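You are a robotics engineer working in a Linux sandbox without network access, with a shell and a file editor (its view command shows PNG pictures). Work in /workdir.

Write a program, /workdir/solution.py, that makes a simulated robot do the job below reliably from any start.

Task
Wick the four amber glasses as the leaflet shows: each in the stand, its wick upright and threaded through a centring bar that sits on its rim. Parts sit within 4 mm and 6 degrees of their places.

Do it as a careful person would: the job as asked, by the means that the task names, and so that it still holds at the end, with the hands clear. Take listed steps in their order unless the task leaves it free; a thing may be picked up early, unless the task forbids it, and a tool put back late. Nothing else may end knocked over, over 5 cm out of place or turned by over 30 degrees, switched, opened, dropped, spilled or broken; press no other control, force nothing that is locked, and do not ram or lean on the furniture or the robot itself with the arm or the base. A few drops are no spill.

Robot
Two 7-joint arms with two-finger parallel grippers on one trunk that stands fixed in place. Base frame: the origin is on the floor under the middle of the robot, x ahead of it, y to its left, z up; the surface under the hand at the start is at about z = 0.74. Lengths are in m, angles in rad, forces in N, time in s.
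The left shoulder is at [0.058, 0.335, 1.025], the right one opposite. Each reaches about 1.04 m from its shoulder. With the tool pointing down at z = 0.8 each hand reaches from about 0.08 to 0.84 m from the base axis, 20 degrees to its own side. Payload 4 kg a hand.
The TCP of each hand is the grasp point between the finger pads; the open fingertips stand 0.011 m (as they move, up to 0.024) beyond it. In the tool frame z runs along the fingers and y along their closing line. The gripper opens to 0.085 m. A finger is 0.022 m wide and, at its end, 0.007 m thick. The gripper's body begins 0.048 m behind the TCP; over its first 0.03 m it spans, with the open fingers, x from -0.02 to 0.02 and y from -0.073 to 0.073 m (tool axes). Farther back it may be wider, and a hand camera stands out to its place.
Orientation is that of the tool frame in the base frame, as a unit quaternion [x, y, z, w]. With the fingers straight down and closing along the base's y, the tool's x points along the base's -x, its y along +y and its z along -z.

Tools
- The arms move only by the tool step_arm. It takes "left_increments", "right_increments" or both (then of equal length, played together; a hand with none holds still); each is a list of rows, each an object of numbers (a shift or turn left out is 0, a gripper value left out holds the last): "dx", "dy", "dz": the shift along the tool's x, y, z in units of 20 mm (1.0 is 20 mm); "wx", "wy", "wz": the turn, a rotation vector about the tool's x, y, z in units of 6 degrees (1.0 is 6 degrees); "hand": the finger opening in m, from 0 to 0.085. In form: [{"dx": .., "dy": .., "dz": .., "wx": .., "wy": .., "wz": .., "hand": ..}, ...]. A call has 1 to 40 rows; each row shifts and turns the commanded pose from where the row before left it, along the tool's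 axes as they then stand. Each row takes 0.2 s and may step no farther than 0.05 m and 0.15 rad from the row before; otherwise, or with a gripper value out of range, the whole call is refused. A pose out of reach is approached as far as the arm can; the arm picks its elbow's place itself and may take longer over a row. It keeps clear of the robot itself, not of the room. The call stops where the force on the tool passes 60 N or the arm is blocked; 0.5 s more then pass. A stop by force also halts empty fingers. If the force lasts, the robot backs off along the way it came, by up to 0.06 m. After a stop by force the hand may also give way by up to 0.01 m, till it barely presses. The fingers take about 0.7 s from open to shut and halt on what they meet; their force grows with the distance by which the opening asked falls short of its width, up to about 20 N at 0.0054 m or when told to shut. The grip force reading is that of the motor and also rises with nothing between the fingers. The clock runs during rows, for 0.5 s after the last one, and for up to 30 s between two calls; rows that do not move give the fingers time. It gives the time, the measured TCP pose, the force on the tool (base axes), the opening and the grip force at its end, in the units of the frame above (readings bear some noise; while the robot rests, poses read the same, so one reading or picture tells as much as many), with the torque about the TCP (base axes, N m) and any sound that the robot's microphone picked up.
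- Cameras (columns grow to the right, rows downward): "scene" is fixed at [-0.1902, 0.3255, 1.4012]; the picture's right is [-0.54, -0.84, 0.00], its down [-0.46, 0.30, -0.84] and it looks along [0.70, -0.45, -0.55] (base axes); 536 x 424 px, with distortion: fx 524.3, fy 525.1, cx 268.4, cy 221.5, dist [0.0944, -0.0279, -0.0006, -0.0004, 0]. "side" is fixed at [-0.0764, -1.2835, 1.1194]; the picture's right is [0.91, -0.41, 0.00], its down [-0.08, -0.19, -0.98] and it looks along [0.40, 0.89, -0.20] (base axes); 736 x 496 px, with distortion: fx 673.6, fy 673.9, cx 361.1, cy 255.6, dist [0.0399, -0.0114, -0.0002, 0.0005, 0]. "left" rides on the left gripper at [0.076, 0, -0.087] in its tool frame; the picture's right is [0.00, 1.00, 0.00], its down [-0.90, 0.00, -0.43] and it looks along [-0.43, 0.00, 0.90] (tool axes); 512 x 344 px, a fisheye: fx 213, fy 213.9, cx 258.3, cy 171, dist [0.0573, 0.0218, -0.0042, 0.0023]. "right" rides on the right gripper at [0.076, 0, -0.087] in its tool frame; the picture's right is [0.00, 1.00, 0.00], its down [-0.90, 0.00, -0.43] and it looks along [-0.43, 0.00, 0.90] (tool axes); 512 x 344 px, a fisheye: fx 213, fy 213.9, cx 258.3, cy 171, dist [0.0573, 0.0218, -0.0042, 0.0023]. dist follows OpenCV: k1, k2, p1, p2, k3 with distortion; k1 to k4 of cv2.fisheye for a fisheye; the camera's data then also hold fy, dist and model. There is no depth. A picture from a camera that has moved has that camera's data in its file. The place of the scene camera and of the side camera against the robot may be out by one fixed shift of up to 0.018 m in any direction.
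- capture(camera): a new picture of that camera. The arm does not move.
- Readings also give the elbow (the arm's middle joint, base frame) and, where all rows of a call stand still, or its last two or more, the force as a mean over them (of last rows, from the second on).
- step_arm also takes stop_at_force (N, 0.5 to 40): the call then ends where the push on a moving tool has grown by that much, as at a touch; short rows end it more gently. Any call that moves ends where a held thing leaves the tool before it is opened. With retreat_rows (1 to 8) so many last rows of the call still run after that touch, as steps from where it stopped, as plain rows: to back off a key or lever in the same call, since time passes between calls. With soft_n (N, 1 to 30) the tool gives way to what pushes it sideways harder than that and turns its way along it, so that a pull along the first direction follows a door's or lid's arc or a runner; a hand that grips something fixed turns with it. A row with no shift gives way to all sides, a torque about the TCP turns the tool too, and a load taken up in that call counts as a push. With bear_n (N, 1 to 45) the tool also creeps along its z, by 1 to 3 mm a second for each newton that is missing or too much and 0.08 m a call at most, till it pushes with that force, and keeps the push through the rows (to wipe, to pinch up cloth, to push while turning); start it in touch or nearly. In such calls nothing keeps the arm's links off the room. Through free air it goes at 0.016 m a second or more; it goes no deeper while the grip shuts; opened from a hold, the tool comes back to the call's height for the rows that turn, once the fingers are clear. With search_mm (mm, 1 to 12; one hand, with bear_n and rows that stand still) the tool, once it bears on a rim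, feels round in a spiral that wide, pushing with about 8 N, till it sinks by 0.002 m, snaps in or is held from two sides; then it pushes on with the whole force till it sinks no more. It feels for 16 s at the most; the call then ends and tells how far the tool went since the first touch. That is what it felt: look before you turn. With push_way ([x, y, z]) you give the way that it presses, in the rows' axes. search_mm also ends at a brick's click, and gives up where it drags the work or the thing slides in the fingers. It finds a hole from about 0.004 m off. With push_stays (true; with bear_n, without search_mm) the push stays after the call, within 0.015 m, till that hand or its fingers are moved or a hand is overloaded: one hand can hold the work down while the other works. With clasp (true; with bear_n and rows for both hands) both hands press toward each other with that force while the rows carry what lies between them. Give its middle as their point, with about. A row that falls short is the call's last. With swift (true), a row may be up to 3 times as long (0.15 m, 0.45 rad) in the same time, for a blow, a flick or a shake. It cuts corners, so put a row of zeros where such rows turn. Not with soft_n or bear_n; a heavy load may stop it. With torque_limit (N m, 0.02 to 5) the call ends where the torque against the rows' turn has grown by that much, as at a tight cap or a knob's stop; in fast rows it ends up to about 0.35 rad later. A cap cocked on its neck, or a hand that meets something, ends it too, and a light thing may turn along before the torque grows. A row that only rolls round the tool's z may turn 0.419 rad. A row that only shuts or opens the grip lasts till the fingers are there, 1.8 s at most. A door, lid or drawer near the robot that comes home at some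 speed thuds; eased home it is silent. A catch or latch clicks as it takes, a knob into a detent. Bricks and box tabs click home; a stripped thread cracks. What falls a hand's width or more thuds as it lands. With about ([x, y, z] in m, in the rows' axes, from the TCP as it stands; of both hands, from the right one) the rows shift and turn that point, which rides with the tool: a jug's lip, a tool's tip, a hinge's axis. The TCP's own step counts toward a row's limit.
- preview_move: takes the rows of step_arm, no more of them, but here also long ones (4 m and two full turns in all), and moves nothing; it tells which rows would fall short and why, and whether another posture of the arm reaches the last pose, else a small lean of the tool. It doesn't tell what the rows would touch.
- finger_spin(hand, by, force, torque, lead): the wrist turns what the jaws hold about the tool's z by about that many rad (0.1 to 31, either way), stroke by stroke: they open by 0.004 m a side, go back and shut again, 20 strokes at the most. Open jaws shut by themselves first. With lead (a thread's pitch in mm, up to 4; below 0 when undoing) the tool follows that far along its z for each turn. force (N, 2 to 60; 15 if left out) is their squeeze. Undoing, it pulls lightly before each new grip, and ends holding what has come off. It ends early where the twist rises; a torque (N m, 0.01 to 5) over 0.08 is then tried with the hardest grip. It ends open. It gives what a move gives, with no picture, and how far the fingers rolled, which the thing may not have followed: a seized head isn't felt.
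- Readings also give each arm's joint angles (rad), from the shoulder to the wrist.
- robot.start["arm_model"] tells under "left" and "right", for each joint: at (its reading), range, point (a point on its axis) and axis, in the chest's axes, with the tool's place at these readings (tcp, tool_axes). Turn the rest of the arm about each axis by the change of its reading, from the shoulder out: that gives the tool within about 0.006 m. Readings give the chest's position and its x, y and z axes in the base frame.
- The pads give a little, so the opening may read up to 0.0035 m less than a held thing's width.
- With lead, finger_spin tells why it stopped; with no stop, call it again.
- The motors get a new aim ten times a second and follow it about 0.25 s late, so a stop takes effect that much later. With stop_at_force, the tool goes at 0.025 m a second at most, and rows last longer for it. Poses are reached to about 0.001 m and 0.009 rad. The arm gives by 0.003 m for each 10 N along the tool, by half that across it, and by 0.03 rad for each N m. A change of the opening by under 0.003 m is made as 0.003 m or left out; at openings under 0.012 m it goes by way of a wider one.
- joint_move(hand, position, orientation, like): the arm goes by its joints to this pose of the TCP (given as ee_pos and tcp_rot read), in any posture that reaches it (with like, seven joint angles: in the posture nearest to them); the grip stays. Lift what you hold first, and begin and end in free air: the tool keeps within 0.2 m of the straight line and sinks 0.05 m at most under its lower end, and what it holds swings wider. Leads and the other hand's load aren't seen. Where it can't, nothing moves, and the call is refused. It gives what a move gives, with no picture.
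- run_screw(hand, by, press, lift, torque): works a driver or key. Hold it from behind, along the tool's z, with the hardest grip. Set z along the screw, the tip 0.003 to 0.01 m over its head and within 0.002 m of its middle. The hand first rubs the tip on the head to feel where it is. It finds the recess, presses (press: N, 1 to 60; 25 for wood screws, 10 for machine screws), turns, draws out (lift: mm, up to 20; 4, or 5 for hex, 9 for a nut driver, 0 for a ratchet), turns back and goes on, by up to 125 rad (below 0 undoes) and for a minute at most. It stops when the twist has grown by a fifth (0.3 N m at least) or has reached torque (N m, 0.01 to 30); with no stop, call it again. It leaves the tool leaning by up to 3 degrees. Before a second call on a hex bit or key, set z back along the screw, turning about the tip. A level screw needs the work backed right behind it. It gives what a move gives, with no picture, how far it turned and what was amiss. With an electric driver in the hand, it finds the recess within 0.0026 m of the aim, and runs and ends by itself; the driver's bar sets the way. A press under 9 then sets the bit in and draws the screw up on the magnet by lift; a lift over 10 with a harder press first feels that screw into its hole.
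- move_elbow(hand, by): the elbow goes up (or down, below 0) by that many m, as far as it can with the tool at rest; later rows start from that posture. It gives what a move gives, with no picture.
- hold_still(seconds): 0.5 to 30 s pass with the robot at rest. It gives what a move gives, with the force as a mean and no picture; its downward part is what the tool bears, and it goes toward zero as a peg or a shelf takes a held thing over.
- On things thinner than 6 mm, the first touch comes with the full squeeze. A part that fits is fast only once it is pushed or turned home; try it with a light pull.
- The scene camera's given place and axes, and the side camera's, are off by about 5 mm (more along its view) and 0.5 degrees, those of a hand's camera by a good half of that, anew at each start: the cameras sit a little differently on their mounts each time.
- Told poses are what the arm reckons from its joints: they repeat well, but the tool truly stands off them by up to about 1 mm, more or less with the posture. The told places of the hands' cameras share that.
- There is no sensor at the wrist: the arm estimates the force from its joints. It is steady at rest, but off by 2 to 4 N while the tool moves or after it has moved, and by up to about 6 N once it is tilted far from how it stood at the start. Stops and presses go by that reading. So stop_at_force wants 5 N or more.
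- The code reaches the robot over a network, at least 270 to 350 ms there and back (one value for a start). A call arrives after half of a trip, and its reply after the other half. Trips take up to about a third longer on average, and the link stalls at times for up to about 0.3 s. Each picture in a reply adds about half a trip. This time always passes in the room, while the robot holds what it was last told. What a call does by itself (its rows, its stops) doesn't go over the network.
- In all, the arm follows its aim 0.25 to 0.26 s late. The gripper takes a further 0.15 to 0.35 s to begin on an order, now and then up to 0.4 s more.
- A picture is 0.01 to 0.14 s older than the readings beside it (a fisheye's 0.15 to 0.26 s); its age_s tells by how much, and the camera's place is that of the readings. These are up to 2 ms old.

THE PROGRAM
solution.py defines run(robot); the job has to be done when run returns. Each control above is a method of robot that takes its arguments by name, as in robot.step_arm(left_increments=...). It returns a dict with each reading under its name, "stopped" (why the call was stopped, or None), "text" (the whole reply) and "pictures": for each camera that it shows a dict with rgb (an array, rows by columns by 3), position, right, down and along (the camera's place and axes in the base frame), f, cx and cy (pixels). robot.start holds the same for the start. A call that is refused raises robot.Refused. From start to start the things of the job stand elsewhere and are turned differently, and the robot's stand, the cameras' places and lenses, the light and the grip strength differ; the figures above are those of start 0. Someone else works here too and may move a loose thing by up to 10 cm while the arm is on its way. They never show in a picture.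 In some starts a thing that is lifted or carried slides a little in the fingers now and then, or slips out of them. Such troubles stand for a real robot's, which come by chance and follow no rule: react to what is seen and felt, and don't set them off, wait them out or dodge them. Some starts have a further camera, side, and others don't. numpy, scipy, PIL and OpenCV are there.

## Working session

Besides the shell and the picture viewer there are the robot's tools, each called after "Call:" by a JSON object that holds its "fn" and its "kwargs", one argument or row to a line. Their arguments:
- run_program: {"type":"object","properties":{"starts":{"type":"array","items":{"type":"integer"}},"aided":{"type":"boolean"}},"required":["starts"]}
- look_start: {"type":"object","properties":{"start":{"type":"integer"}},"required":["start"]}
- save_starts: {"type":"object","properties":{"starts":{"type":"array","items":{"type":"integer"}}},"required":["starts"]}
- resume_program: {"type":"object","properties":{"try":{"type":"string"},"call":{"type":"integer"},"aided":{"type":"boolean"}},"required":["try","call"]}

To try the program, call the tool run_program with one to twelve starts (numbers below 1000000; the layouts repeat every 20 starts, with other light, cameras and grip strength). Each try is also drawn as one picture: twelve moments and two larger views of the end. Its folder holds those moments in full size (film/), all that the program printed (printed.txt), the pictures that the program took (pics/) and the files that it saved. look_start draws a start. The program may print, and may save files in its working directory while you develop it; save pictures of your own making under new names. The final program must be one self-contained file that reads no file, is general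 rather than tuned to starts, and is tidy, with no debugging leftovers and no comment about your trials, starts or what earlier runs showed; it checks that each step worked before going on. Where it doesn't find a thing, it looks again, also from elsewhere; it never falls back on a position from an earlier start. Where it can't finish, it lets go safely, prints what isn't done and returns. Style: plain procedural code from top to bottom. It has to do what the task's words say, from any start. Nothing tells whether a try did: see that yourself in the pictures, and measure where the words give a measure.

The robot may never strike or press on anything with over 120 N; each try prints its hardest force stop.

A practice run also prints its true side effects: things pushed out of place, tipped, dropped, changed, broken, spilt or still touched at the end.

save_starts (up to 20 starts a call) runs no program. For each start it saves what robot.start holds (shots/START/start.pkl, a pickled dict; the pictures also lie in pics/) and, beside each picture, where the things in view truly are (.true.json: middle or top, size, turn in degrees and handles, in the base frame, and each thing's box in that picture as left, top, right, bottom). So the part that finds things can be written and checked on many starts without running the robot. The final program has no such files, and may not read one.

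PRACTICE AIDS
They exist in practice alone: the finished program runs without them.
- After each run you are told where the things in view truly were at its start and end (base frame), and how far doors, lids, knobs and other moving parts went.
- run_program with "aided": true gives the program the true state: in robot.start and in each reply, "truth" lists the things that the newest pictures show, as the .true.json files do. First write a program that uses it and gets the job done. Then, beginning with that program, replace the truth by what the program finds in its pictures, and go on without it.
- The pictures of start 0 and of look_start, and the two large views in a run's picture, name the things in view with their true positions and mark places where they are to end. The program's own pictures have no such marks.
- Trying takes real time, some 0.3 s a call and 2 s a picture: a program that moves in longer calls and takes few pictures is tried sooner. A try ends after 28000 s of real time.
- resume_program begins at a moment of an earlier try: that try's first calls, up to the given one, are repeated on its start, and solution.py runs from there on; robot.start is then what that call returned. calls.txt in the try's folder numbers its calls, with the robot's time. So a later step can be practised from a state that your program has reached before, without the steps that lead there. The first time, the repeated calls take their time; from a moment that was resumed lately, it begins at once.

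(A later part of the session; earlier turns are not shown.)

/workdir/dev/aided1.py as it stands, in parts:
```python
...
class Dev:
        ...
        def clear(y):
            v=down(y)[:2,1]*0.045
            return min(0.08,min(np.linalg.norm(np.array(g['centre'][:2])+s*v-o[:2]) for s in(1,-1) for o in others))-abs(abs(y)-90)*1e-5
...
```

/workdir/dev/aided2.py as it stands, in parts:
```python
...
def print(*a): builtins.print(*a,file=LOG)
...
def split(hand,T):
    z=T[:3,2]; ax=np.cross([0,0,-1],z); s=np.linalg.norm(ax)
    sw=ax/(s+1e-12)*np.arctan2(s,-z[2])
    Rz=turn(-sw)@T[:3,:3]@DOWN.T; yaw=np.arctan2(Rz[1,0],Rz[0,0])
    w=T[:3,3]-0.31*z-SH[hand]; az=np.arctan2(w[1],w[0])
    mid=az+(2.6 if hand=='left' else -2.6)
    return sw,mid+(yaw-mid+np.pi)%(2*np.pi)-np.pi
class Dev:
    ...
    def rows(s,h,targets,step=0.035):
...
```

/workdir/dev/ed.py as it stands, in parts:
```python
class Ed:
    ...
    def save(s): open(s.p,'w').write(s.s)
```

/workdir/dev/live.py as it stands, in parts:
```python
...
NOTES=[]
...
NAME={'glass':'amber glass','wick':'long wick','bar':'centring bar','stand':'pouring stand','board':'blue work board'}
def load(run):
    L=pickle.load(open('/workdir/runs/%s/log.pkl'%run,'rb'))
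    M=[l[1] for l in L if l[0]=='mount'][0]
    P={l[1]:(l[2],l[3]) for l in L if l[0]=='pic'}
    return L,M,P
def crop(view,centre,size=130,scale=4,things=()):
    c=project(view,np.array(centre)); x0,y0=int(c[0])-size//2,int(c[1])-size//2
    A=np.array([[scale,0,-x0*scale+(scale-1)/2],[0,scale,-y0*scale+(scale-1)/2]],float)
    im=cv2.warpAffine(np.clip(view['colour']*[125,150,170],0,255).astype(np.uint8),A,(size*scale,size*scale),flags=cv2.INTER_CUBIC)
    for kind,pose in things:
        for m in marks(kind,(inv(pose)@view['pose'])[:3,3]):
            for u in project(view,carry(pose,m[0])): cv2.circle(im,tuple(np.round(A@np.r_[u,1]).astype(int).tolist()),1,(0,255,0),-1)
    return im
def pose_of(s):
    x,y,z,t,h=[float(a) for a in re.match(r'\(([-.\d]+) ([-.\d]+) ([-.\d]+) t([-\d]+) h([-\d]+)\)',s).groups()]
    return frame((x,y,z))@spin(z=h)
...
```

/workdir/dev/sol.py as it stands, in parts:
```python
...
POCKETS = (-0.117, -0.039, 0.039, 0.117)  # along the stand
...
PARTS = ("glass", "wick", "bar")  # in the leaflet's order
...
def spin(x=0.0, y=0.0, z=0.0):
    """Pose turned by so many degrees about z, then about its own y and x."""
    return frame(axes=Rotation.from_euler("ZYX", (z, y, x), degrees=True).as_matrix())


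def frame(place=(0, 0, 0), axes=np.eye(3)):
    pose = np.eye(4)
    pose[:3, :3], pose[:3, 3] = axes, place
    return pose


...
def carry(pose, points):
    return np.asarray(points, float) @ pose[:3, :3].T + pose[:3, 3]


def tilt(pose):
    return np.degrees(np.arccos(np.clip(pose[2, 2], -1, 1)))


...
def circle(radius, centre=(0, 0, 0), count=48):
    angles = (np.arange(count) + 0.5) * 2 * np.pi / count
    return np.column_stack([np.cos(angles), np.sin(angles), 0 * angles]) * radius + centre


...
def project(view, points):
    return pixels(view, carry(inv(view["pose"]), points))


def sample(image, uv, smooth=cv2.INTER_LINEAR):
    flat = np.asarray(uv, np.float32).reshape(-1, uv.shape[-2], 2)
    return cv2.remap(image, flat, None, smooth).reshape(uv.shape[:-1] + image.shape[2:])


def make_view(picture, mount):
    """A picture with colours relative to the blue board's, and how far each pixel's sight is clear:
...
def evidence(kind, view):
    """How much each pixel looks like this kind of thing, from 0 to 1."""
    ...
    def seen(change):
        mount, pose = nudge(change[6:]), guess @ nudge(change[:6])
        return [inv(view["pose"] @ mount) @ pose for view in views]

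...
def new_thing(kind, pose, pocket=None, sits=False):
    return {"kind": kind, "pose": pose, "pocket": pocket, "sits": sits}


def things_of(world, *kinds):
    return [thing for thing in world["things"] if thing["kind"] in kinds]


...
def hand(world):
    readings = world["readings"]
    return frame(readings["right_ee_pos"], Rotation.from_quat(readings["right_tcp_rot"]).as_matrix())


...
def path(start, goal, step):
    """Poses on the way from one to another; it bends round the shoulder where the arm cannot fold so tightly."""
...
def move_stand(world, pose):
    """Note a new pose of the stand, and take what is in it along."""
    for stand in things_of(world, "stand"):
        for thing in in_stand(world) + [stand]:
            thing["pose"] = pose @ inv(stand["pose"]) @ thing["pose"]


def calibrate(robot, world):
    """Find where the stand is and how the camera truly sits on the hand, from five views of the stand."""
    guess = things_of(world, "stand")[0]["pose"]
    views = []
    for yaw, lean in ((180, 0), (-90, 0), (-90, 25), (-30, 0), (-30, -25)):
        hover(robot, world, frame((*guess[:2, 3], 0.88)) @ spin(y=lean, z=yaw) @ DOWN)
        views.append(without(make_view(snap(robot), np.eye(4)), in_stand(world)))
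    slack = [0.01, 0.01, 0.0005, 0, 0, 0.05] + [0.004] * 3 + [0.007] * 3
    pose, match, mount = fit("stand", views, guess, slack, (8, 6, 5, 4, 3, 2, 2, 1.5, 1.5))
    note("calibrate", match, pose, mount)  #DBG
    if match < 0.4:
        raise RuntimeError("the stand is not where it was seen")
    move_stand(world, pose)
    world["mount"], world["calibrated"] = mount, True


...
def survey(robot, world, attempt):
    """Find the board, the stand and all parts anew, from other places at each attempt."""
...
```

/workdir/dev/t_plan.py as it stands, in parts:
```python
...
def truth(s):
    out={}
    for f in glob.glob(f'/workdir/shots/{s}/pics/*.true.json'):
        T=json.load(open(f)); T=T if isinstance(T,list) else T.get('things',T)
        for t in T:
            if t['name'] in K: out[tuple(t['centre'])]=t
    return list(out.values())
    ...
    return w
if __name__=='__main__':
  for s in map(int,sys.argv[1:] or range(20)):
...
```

View /workdir/v/a.png

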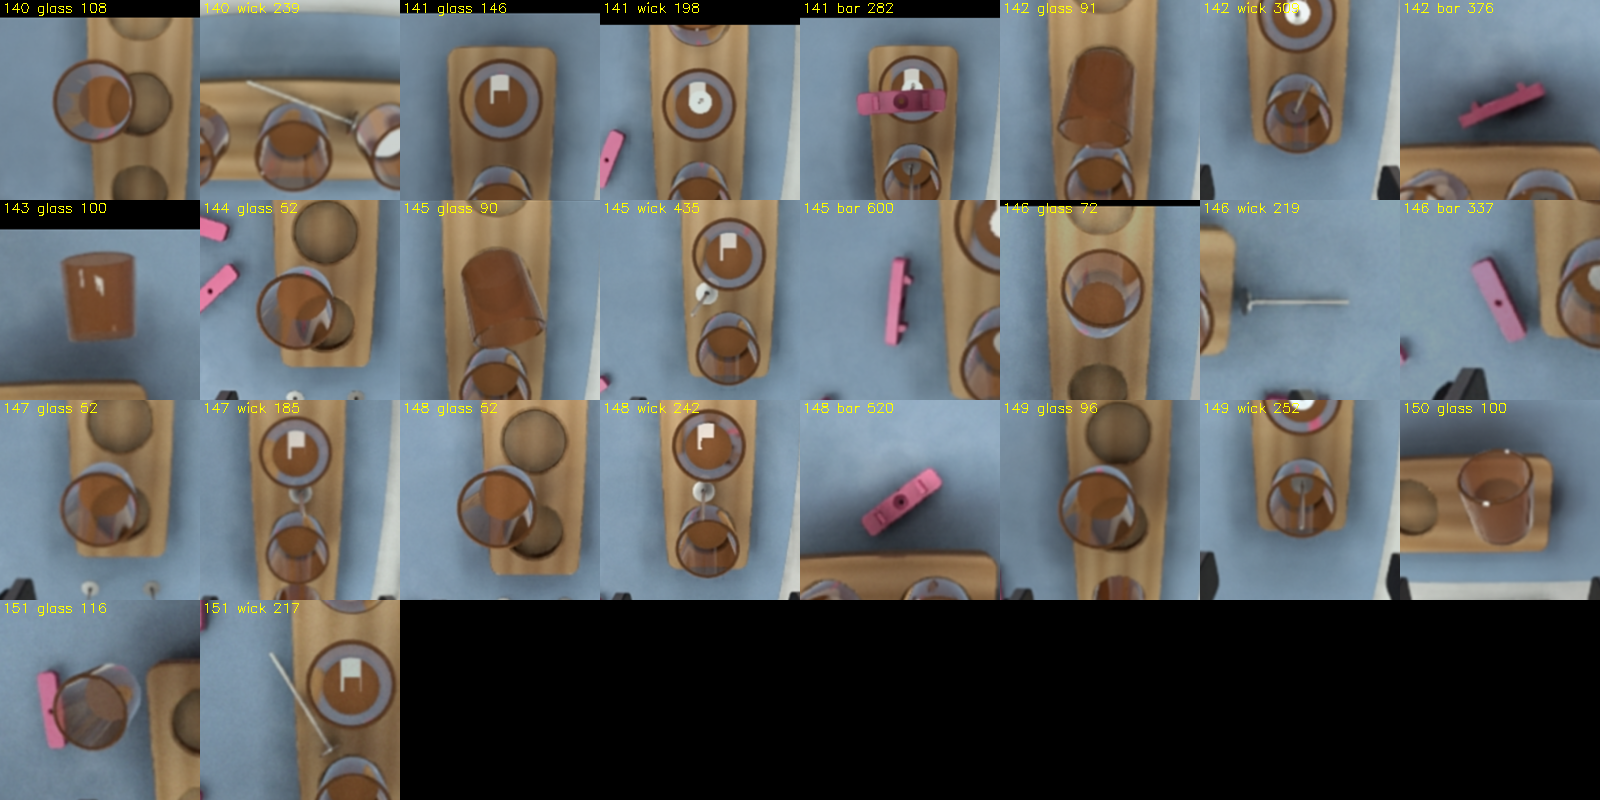

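```bash
cd /workdir; cat > dev/brief.sh <<'E'
#!/bin/bash
# brief.sh run fromPattern nlines
sed -n "/$2/,\$p" /workdir/runs/$1/dev_log.txt | grep -v 'settle\|  find\|   m[0-9]\|      stand\|None $\| ok$\|True$\|SURVEY board\|SURVEY stand'| grep -v "${4:-xxxx}" | awk '/  pic/{p=$2; next} {print p, $0}' | sed 's/) [0-9]\.[0-9][0-9] [0-9]\.[0-9][0-9] .*/)/; s/ cpu.*//; s/ None False//' | cut -c1-150 | head -${3:-40}
E
chmod +x dev/brief.sh; dev/brief.sh 015_start143 "INJECT glass" 36 "SURVEY [wb]"; echo; dev/brief.sh 015_start144 "INJECT glass" 30 "SURVEY [wb]"
```

```text
 INJECT glass (0.5396 -0.0854 0.8454 yaw-143 lean0)
 TROUBLE injected drop of glass
100 SURVEY glass (0.4648 -0.0444 0.7725 t87 h167)
100 SURVEY glass (0.4716 0.2148 0.7763 t2 h-60)
100 FILL glass 2 glass (0.4716 0.2148 0.7763 t2 h-60)
104   CLOSE glass 0.70 0.69 (0.4719 0.2139 0.7759 t2 h-60)
104   PLAN 0.37 (0.4719 0.2134 0.7894 yaw0 lean2) 0.051
110   HELD glass 0.64 slid [-0.3 -0.5 -1. ] [-0.1 -0.2 -0. ] (0.5686 -0.1311 0.8343 t0 h-45)
110   DOWN [-0.5 -0.1  0.9] (0.5674 -0.1310 0.7928 t0 h-45)
118   INSPECT wick 2 0.07 (0.5461 -0.1433 0.8144 t18 h180) off [21.  12.   1.2] t17.8 h-0.1 BAD
118 FILL glass 3 glass (0.4648 -0.0444 0.7725 t87 h167)
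122   CLOSE glass 0.52 0.44 (0.4631 -0.0461 0.7734 t94 h173)
122   PLAN 3.24 (0.4721 -0.0462 0.7806 yaw-180 lean29) 0.051
128   HELD glass 0.39 slid [-3.2  0.2  0.3] [ 0.  -1.   0.1] (0.5666 -0.0524 0.8416 t1 h165)
128   DOWN [-0.6  1.   4. ] (0.5671 -0.0519 0.7958 t0 h165)
128 TROUBLE the glass did not go down to its place
128   DOWN [ 0.9 -0.7 -5.6] (0.4448 -0.4499 0.7709 t1 h-140)
145 joint_move [0.4496, -0.4202, 1.0696] [-0.258, 0.22, -0.037, 1.531, 0.01, 1.393, 0.222] [0.1469, -0.3591, 1.435] None
173 SURVEY glass (0.4443 -0.4482 0.7706 t4 h0)
173 FILL glass 3 glass (0.4443 -0.4482 0.7706 t4 h0)
177   CLOSE glass 0.37 0.39 (0.4452 -0.4492 0.7712 t7 h0)
177   PLAN 0.03 (0.4442 -0.4480 0.7846 yaw-270 lean7) 0.051
183   HELD glass 0.29 slid [-0.  -0.3 -3. ] [-0.1 -0.6 -0. ] (0.5684 -0.0531 0.8763 t1 h120)
183   DOWN [ 1.8 -0.7  6.8] (0.5696 -0.0536 0.7987 t0 h120)
183 TROUBLE the glass did not go down to its place
183   DOWN [ 0.5  0.5 -1.1] (0.4631 -0.4274 0.7754 t0 h120)
224 TROUBLE a glass is not in sight
250   INSPECT wick 2 0.09 (0.5826 -0.1144 0.8135 t8 h36) off [-15.3 -16.6   0.3] t8.0 h-143.9 BAD
254 SURVEY glass (0.4622 -0.4266 0.7710 t2 h0)
254 FILL glass 3 glass (0.4622 -0.4266 0.7710 t2 h0)
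258   CLOSE glass 0.38 0.38 (0.4618 -0.4251 0.7710 t7 h-0)
258   PLAN 0.03 (0.4608 -0.4265 0.7844 yaw-150 lean7) 0.051
264   HELD glass 0.37 slid [-0.1 -0.4 -2.3] [-0.1 -1.8 -0. ] (0.5661 -0.0526 0.8779 t1 h-135)
264   DOWN [0.6 0.3 7.4] (0.5684 -0.0526 0.7993 t0 h-135)
264 TROUBLE the glass did not go down to its place
264   DOWN [ 0.3 -0.8 -5.2] (0.4443 -0.4501 0.7713 t0 h-140)

 INJECT glass (0.5168 -0.2388 0.8469 yaw-30 lean0)
 TROUBLE injected drop of glass
52   INSPECT glass 0 0.17 (0.4933 -0.2203 0.8013 t22 h60) off [ 24.3 -17.7   8.9] t21.9 h-120.1 BAD
64 SURVEY glass (0.5354 0.1737 0.7774 t2 h-0)
64 SURVEY glass (0.4592 0.2130 0.7778 t0 h0)
64 SURVEY glass (0.5522 0.2648 0.7781 t0 h-0)
64 SURVEY glass (0.2378 -0.3928 0.7766 t60 h-179)
64 FILL glass 0 glass (0.4592 0.2130 0.7778 t0 h0)
68   CLOSE glass 0.75 0.74 (0.4598 0.2147 0.7766 t2 h-0)
68   PLAN 0.31 (0.4598 0.2143 0.7901 yaw0 lean2) 0.051
74   HELD glass 0.69 slid [ 0.   0.2 -1.6] [0.2 0.  0. ] (0.5172 -0.2378 0.8361 t1 h-15)
74   DOWN [-0.3  0.2 44. ] (0.5174 -0.2378 0.8363 t0 h-15)
74 TROUBLE the glass did not go down to its place
74   DOWN [-0.9 -0.2  1.5] (0.3723 0.0187 0.7780 t0 h-20)
113 SURVEY glass (0.5377 0.1745 0.7757 t1 h0)
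113 SURVEY glass (0.5535 0.2664 0.7755 t2 h0)
113 SURVEY glass (0.3722 0.0179 0.7766 t1 h-0)
113 SURVEY glass (0.5238 -0.3252 0.7741 t96 h93)
113 FILL glass 0 glass (0.3722 0.0179 0.7766 t1 h-0)
117   CLOSE glass 0.72 0.79 (0.3723 0.0178 0.7773 t1 h-0)
117   PLAN 0.00 (0.3725 0.0179 0.7908 yaw-90 lean1) 0.051
123   HELD glass 0.61 slid [-0.3  0.4  0. ] [-0.   0.7 -0. ] (0.5178 -0.2397 0.8327 t1 h-90)
123   DOWN [-0.1  0.2  1.4] (0.5177 -0.2377 0.7937 t0 h-90)
131 FILL glass 1 glass (0.5377 0.1745 0.7757 t1 h0)
135   CLOSE glass 0.80 0.89 (0.5366 0.1739 0.7767 t0 h0)
135   PLAN 0.47 (0.5367 0.1739 0.7902 yaw-150 lean0) 0.051
141   HELD glass 0.60 slid [-0.1  0.3 -0.5] [-0.2  0.3  0. ] (0.5190 -0.1609 0.8345 t0 h-135)
141   DOWN [-0.2 -0.1  0.7] (0.5172 -0.1601 0.7930 t0 h-135)
149 FILL glass 3 glass (0.5535 0.2664 0.7755 t2 h0)
153   CLOSE glass 0.70 0.85 (0.5519 0.2658 0.7775 t1 h0)
```

```bash
cd /workdir; cat > dev/bench.py <<'E'
"""Replay recorded re-surveys offline and compare with the truth."""
from live import *
import os, multiprocessing as mp
def states(pattern='015*'):
    out=[]
    for d in sorted(glob.glob('/workdir/runs/'+pattern)):
        run=os.path.basename(d); L,M,P=load(run); pics=None; seen={}
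        for line in open(d+'/dev_log.txt'):
            if line.startswith('TROUBLE'): pics=[]
            elif line.startswith('      pic') and pics is not None: pics.append(int(line.split()[1]))
            elif line.startswith('SURVEY stand') and pics is not None:
                if len(pics)==14:
                    T={}
                    for n in pics:
                        for t in P[n][1]: T[(t['name'],tuple(np.round(np.array(t['centre'])/0.006)))]=t
                    key=tuple(sorted(k for k in T if 'lea' not in k[0]))
                    seen[key]=seen.get(key,0)+1
                    if seen[key]<=2:
                        U=[]
                        for t in T.values():
                            if all(u['name']!=t['name'] or norm(np.subtract(u['centre'],t['centre']))>0.004 for u in U): U.append(t)
                        out.append(dict(run=run,n=pics[0],pics=[P[n][0] for n in pics],M=M,T=U,stand=pose_of(re.search(r'\(.*\)',line)[0])))
                pics=None
    return out
def cached():
    import glob
    S=[]
    for f in sorted(glob.glob('/workdir/v/states_*.pkl')): S+=pickle.load(open(f,'rb'))
    return S
def replay(s):
    pics=list(s['pics'])
    sol.look_at=lambda *a,**k: pics.pop(0)
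    sol.check_stand=lambda *a: None
    stand=s['stand'].copy(); stand[2,3]=0.7626
    world={'readings':{'right_ee_pos':[.45,-.3,1],'right_tcp_rot':[1,0,0,0]},'mount':s['M'],'calibrated':True,'things':[new_thing('stand',stand)],'held':None}
    sol.calibrate=lambda *a: move_stand(world,stand)
    NOTES.clear(); t0=time.process_time()
    sol.survey(None,world,1)
    world['cpu']=time.process_time()-t0
    return world
def judge(s):
    w=replay(s); out=[]
    S=s['stand'][:3,3]*[1,1,0]
    for kind in PARTS:
        found=list(things_of(w,kind))
        for t in [t for t in s['T'] if t['name']==NAME[kind]]:
            f=min(found,key=lambda f:norm(f['pose'][:3,3]-t['centre']),default=None)
            d=norm(f['pose'][:3,3]-t['centre']) if f else 1
            rel=np.round((t['centre']-S)*1e3).astype(int)
            if d<0.03:
                found=[g for g in found if g is not f]
                if d>0.006 or abs(tilt(f['pose'])-t['tilt'])>(3 if kind=='glass' and 80<t['tilt']<100 else 9): out.append('OFF %s %s t%d: %.0fmm t%.0f'%(kind,rel,t['tilt'],d*1e3,tilt(f['pose'])))
            else: out.append('MISS %s %s t%d'%(kind,rel,t['tilt']))
        out+=['FALSE %s %s t%.0f p%s'%(kind,np.round((f['pose'][:3,3]-S)*1e3).astype(int),tilt(f['pose']),f['pocket']) for f in found]
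    return '%s:%d %.0fs '%(s['run'][-3:],s['n'],w['cpu']),out
if __name__=='__main__':
    cv2.setNumThreads(1)
    if sys.argv[1:2]==['make']:
        S=states(sys.argv[2]+'*'); pickle.dump(S,open('/workdir/v/states_%s.pkl'%sys.argv[2],'wb')); print(len(S)); sys.exit()
    S=[s for s in cached() if len(sys.argv)<2 or any(a in '%s:%d'%(s['run'][-3:],s['n']) for a in sys.argv[1:])]
    def job(i): return judge(S[i])
    with mp.Pool(2) as p: R=p.map(job,range(len(S)),1)
    for name,out in R:
        if out: print(name,'; '.join(out).replace('  ',' ').replace('  ',' ').replace('[ ','['))
    print(sum(not o for _,o in R),'of',len(R),'clean')
E
cd dev; export OMP_NUM_THREADS=1 OPENBLAS_NUM_THREADS=1; python bench.py make 015; time python bench.py
```

```text
70
140:221 6s  MISS wick [28 -44 783] t96; FALSE wick [-196 -37 753] t94 pNone
140:259 13s  OFF wick [28 -44 783] t96: 28mm t94
140:312 15s  MISS wick [28 -44 783] t96; FALSE wick [-45 -121 776] t89 pNone
140:346 15s  OFF wick [28 -44 783] t96: 27mm t94
142:75 11s  MISS glass [-1 24 798] t54; FALSE glass [-282 -219 775] t60 pNone
142:123 10s  MISS glass [-2 24 798] t51; FALSE glass [-286 -115 774] t69 pNone
143:145 12s  OFF glass [-123 -278 777] t180: 6mm t4; OFF wick [-35 -290 792] t0: 8mm t4; OFF bar [102 -321 752] t15: 4mm t56
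143:198 12s  MISS glass [-107 -256 777] t180
143:228 8s  OFF glass [-107 -256 777] t180: 6mm t2
143:281 7s  OFF glass [-125 -281 777] t180: 6mm t4
143:365 12s  MISS glass [-145 119 777] t180
143:395 13s  MISS glass [-145 119 777] t180; FALSE glass [-291 108 770] t76 pNone; MISS wick [-35 -290 792] t0
144:38 10s  MISS glass [-18 -89 805] t0; FALSE glass [-279 -272 777] t60 pNone
144:87 14s  OFF glass [7 -202 774] t88: 2mm t96; MISS wick [36 -214 792] t0; FALSE wick [135 212 748] t91 pNone
144:214 7s  OFF glass [7 -202 774] t88: 1mm t92
144:248 8s  MISS wick [36 -214 792] t0; FALSE wick [-5 -172 792] t5 pNone
145:108 9s  MISS glass [3 26 797] t60; FALSE glass [-288 -319 758] t86 pNone
145:152 15s  MISS glass [4 26 797] t58
145:239 16s  MISS glass [7 26 798] t53
145:423 6s  MISS wick [-20 -73 820] t0; FALSE wick [36 -316 755] t98 pNone
145:586 3s  OFF bar [-77 -92 757] t90: 4mm t56
147:38 12s  OFF glass [-14 -96 805] t0: 14mm t25
147:167 14s  MISS wick [3 5 820] t0
147:235 14s  MISS wick [65 -5 766] t118
147:265 14s  MISS wick [65 -5 766] t118; FALSE wick [46 -126 776] t95 pNone
148:38 12s  MISS glass [-25 -81 805] t0; FALSE glass [-269 -261 784] t127 pNone
148:301 13s  MISS wick [-5 -77 820] t0; FALSE wick [46 -125 777] t97 pNone
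148:335 12s  MISS wick [-5 -77 820] t0; FALSE wick [136 254 783] t3 pNone
149:74 10s  MISS glass [-13 68 805] t0; FALSE glass [-276 -442 777] t54 pNone
150:108 11s  MISS glass [-13 117 797] t58; FALSE glass [-288 -417 758] t84 pNone
150:201 17s  MISS glass [-10 116 796] t63
150:235 10s  OFF glass [-10 116 796] t63: 10mm t84
151:201 12s  MISS wick [-37 29 780] t99; FALSE wick [124 69 745] t93 pNone
151:271 12s  MISS wick [-37 29 780] t99; FALSE wick [132 10 745] t93 pNone
151:305 12s  MISS wick [-37 29 780] t99; FALSE wick [142 -67 747] t93 pNone
35 of 70 clean
real	5m34.158s
user	10m29.173s
sys	0m22.736s
```

```bash
cd /workdir/dev; cat > t_ev.py <<'E'
from bench import *
from PIL import Image
kind=sys.argv[1]; rows=[]
S={'%s:%d'%(s['run'][-3:],s['n']):s for s in cached()}
for a in sys.argv[2:]:
    name,rel=a.split('/'); s=S[name]; c=np.array([float(x) for x in rel.split(',')])/1e3+s['stand'][:3,3]*[1,1,0]
    V=sorted([make_view(p,s['M']) for p in s['pics']],key=lambda v:norm(v['pose'][:3,3]-c))[:4]; row=[]
    for v in V:
        size=int(213*0.13/norm(v['pose'][:3,3]-c))
        e=evidence(kind,v)
        for w in (v,dict(v,colour=np.dstack([e*2.04,e*1.7,e*1.5]))): row.append(cv2.resize(crop(w,c,size,3),(200,200),interpolation=cv2.INTER_AREA))
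    rows.append(np.hstack(row))
Image.fromarray(np.vstack(rows)).save('../v/a.png')
E
python t_ev.py wick 140:221/28,-44,783 151:201/-37,29,780 147:167/3,5,820 145:423/-20,-73,820 147:235/65,-5,766
```

```text
(no output)
```

View /workdir/v/a.png

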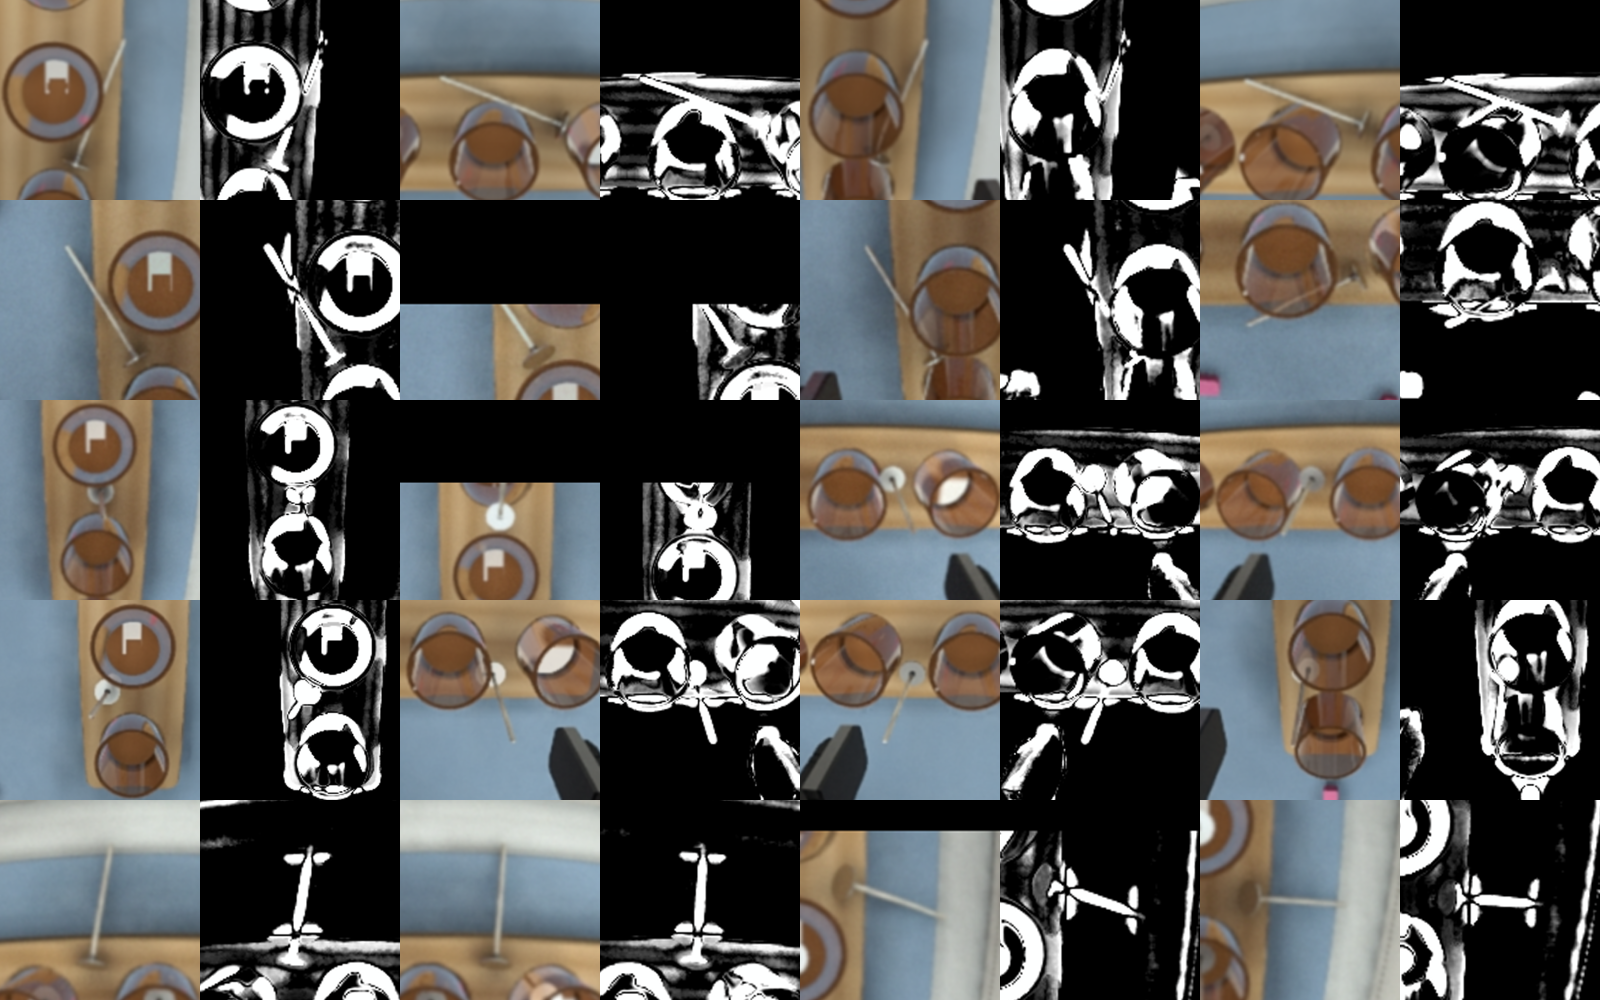

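```bash
cd /workdir/dev; python t_ev.py glass 142:75/-1,24,798 144:38/-18,-89,805 150:108/-13,117,797 143:145/-123,-278,777 144:214/7,-202,774
```

```text
(no output)
```

View /workdir/v/a.png

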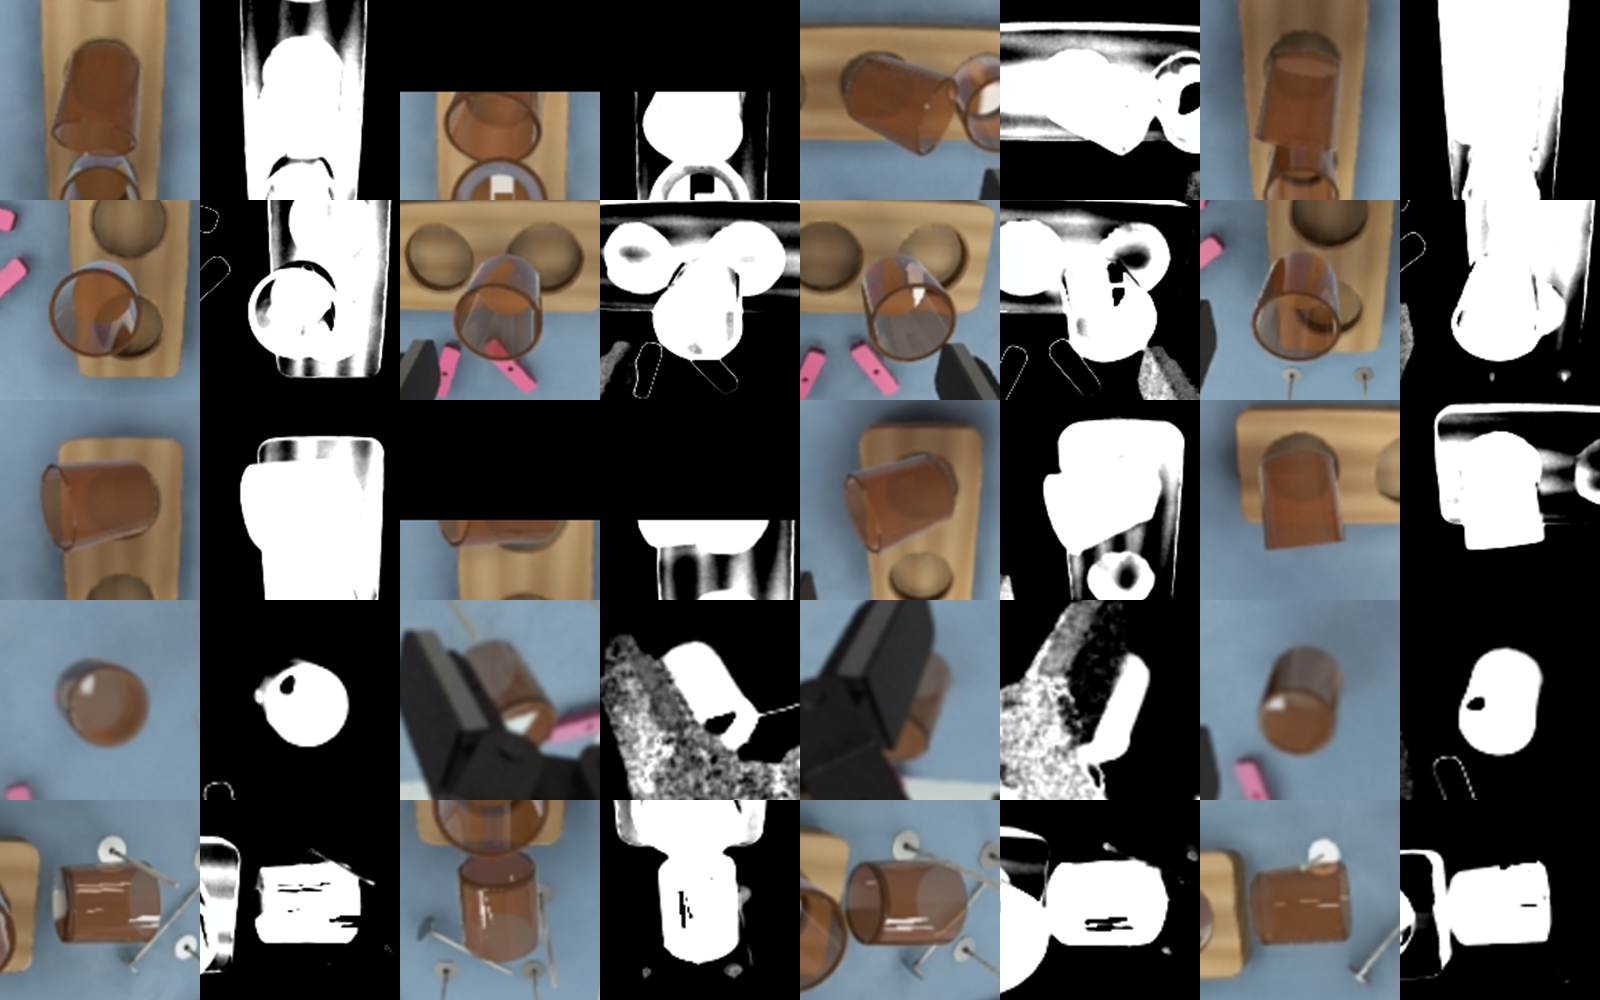

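```bash
cd /workdir/dev; cat > t_hue.py <<'E'
from live import *
import os
def hue(c): 
    c=np.log(c+0.02); return c[...,0]-c[...,1]-0.5*(c[...,0]-c[...,2])
for d in sorted(glob.glob('/workdir/runs/01[345]*'))[::2]:
    run=os.path.basename(d); L,M,P=load(run); ns=sorted(P)[:19]; W=[];K=[];G=[];H=[]
    for n in ns:
        v=make_view(P[n][0],M); T=P[n][1]; h=hue(cv2.GaussianBlur(v['colour'],(0,0),1))
        def get(pts):
            uv=project(v,pts); ok=sample(v['clear'],uv[None])[0]>0.99; return sample(h,uv[None])[0][ok]
        for t in T:
            p=frame(t['centre'])@spin(z=t['yaw'])
            if 'stand' in t['name'] and n<ns[11]:
                W+=list(get(carry(p,[(x,y,.014) for x in np.arange(-.15,.15,.01) for y in (-.035,.035)])))
                K+=list(get(np.vstack([carry(p,circle(r,(x,0,.014),12)) for x in POCKETS for r in (.008,.02)])))
            if 'glass' in t['name'] and norm(v['pose'][:3,3]-p[:3,3])<.4:
                (G if t['centre'][2]<.785 else H).extend(get(np.vstack([carry(p,circle(.015,(0,0,z),12)) for z in (-.01,.012)])))
    print(run[-3:],*[np.round(np.percentile(a,q)*100).astype(int) for a,q in ((W,(50,90,99)),(K,(50,90,99)),(G,(5,20,50)),(H,(5,20,50)))])
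E
python t_hue.py
```

```text
121 [-5 -3 -2] [-4 -3 -2] [4 5 6] [1 3 5]
123 [-6 -5 -4] [-5 -3 -2] [4 4 5] [-4 -3  4]
133 [-5 -3 -2] [-4 -3 -2] [3 5 6] [-3 -2  5]
124 [-5 -4 -3] [-5 -3 -2] [4 5 6] [-2  0  5]
126 [-4 -3 -2] [-4 -3 -1] [4 5 6] [-4 -1  5]
129 [-5 -4 -2] [-5 -3  0] [3 5 6] [-3  0  4]Traceback (most recent call last):
  File "/workdir/dev/t_hue.py", line 18, in <module>
    print(run[-3:],*[np.round(np.percentile(a,q)*100).astype(int) for a,q in ((W,(50,90,99)),(K,(50,90,99)),(G,(5,20,50)),(H,(5,20,50)))])
                              ~~~~~~~~~~~~~^^^^^
    return _quantile_unchecked(
        a, q, axis, out, overwrite_input, method, keepdims, weights)
    return _ureduce(a,
                    func=_quantile_ureduce_func,
    ...<5 lines>...
                    overwrite_input=overwrite_input,
                    method=method)
    r = func(a, **kwargs)
    result = _quantile(arr,
                       quantiles=q,
    ...<2 lines>...
                       out=out,
                       weights=wgt)
    slices_having_nans = np.isnan(arr[-1, ...])
                                  ~~~^^^^^^^^^
IndexError: index -1 is out of bounds for axis 0 with size 0
```

```bash
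cd /workdir/dev; sed -i 's/np.percentile(a,q)/np.percentile(a or [0],q)/; s/\[::2\]:/[12:]:/' t_hue.py; python t_hue.py 2>&1 | tail -20
```

```text
131 [-6 -5 -4] [-6 -5 -3] [3 4 6] [0 0 0]
132 [-5 -3 -2] [-5 -3 -2] [3 4 5] [-4 -2  4]
134 [-5 -4 -3] [-4 -3 -2] [4 5 6] [-3 -2  5]
135 [-5 -3 -1] [-4 -2 -1] [3 5 6] [-2  0  5]
136 [-4 -2 -1] [-4 -2 -1] [4 5 7] [-3 -1  6]
137 [-5 -4 -3] [-5 -3 -2] [4 5 6] [-4 -2  4]
140 [-5 -4 -3] [-5 -3 -2] [3 5 6] [-3 -2  3]
141 [-5 -4 -3] [-4 -3 -2] [3 5 6] [-4 -3  2]
142 [-5 -3 -2] [-4 -3 -2] [4 5 6] [-4 -2  4]
143 [-5 -4 -3] [-5 -3 -2] [4 5 6] [-3 -1  5]
144 [-5 -4 -2] [-5 -3  0] [4 5 7] [-3 -2  1]
145 [-5 -4 -3] [-4 -3 -2] [3 5 6] [-3 -2  3]
146 [-7 -3 -1] [-5 -2  1] [4 5 6] [-3 -1  4]
147 [-5 -4 -3] [-5 -3 -2] [2 5 6] [-3  0  4]
148 [-4 -3 -2] [-4 -2 -2] [4 5 6] [-2  1  5]
149 [-5 -4 -3] [-5 -4 -3] [3 5 6] [-5 -3  3]
150 [-4 -3 -2] [-4 -3 -1] [4 5 6] [-2 -1  5]
151 [-6 -4 -3] [-5 -3 -2] [3 4 6] [-3 -2  2]
```

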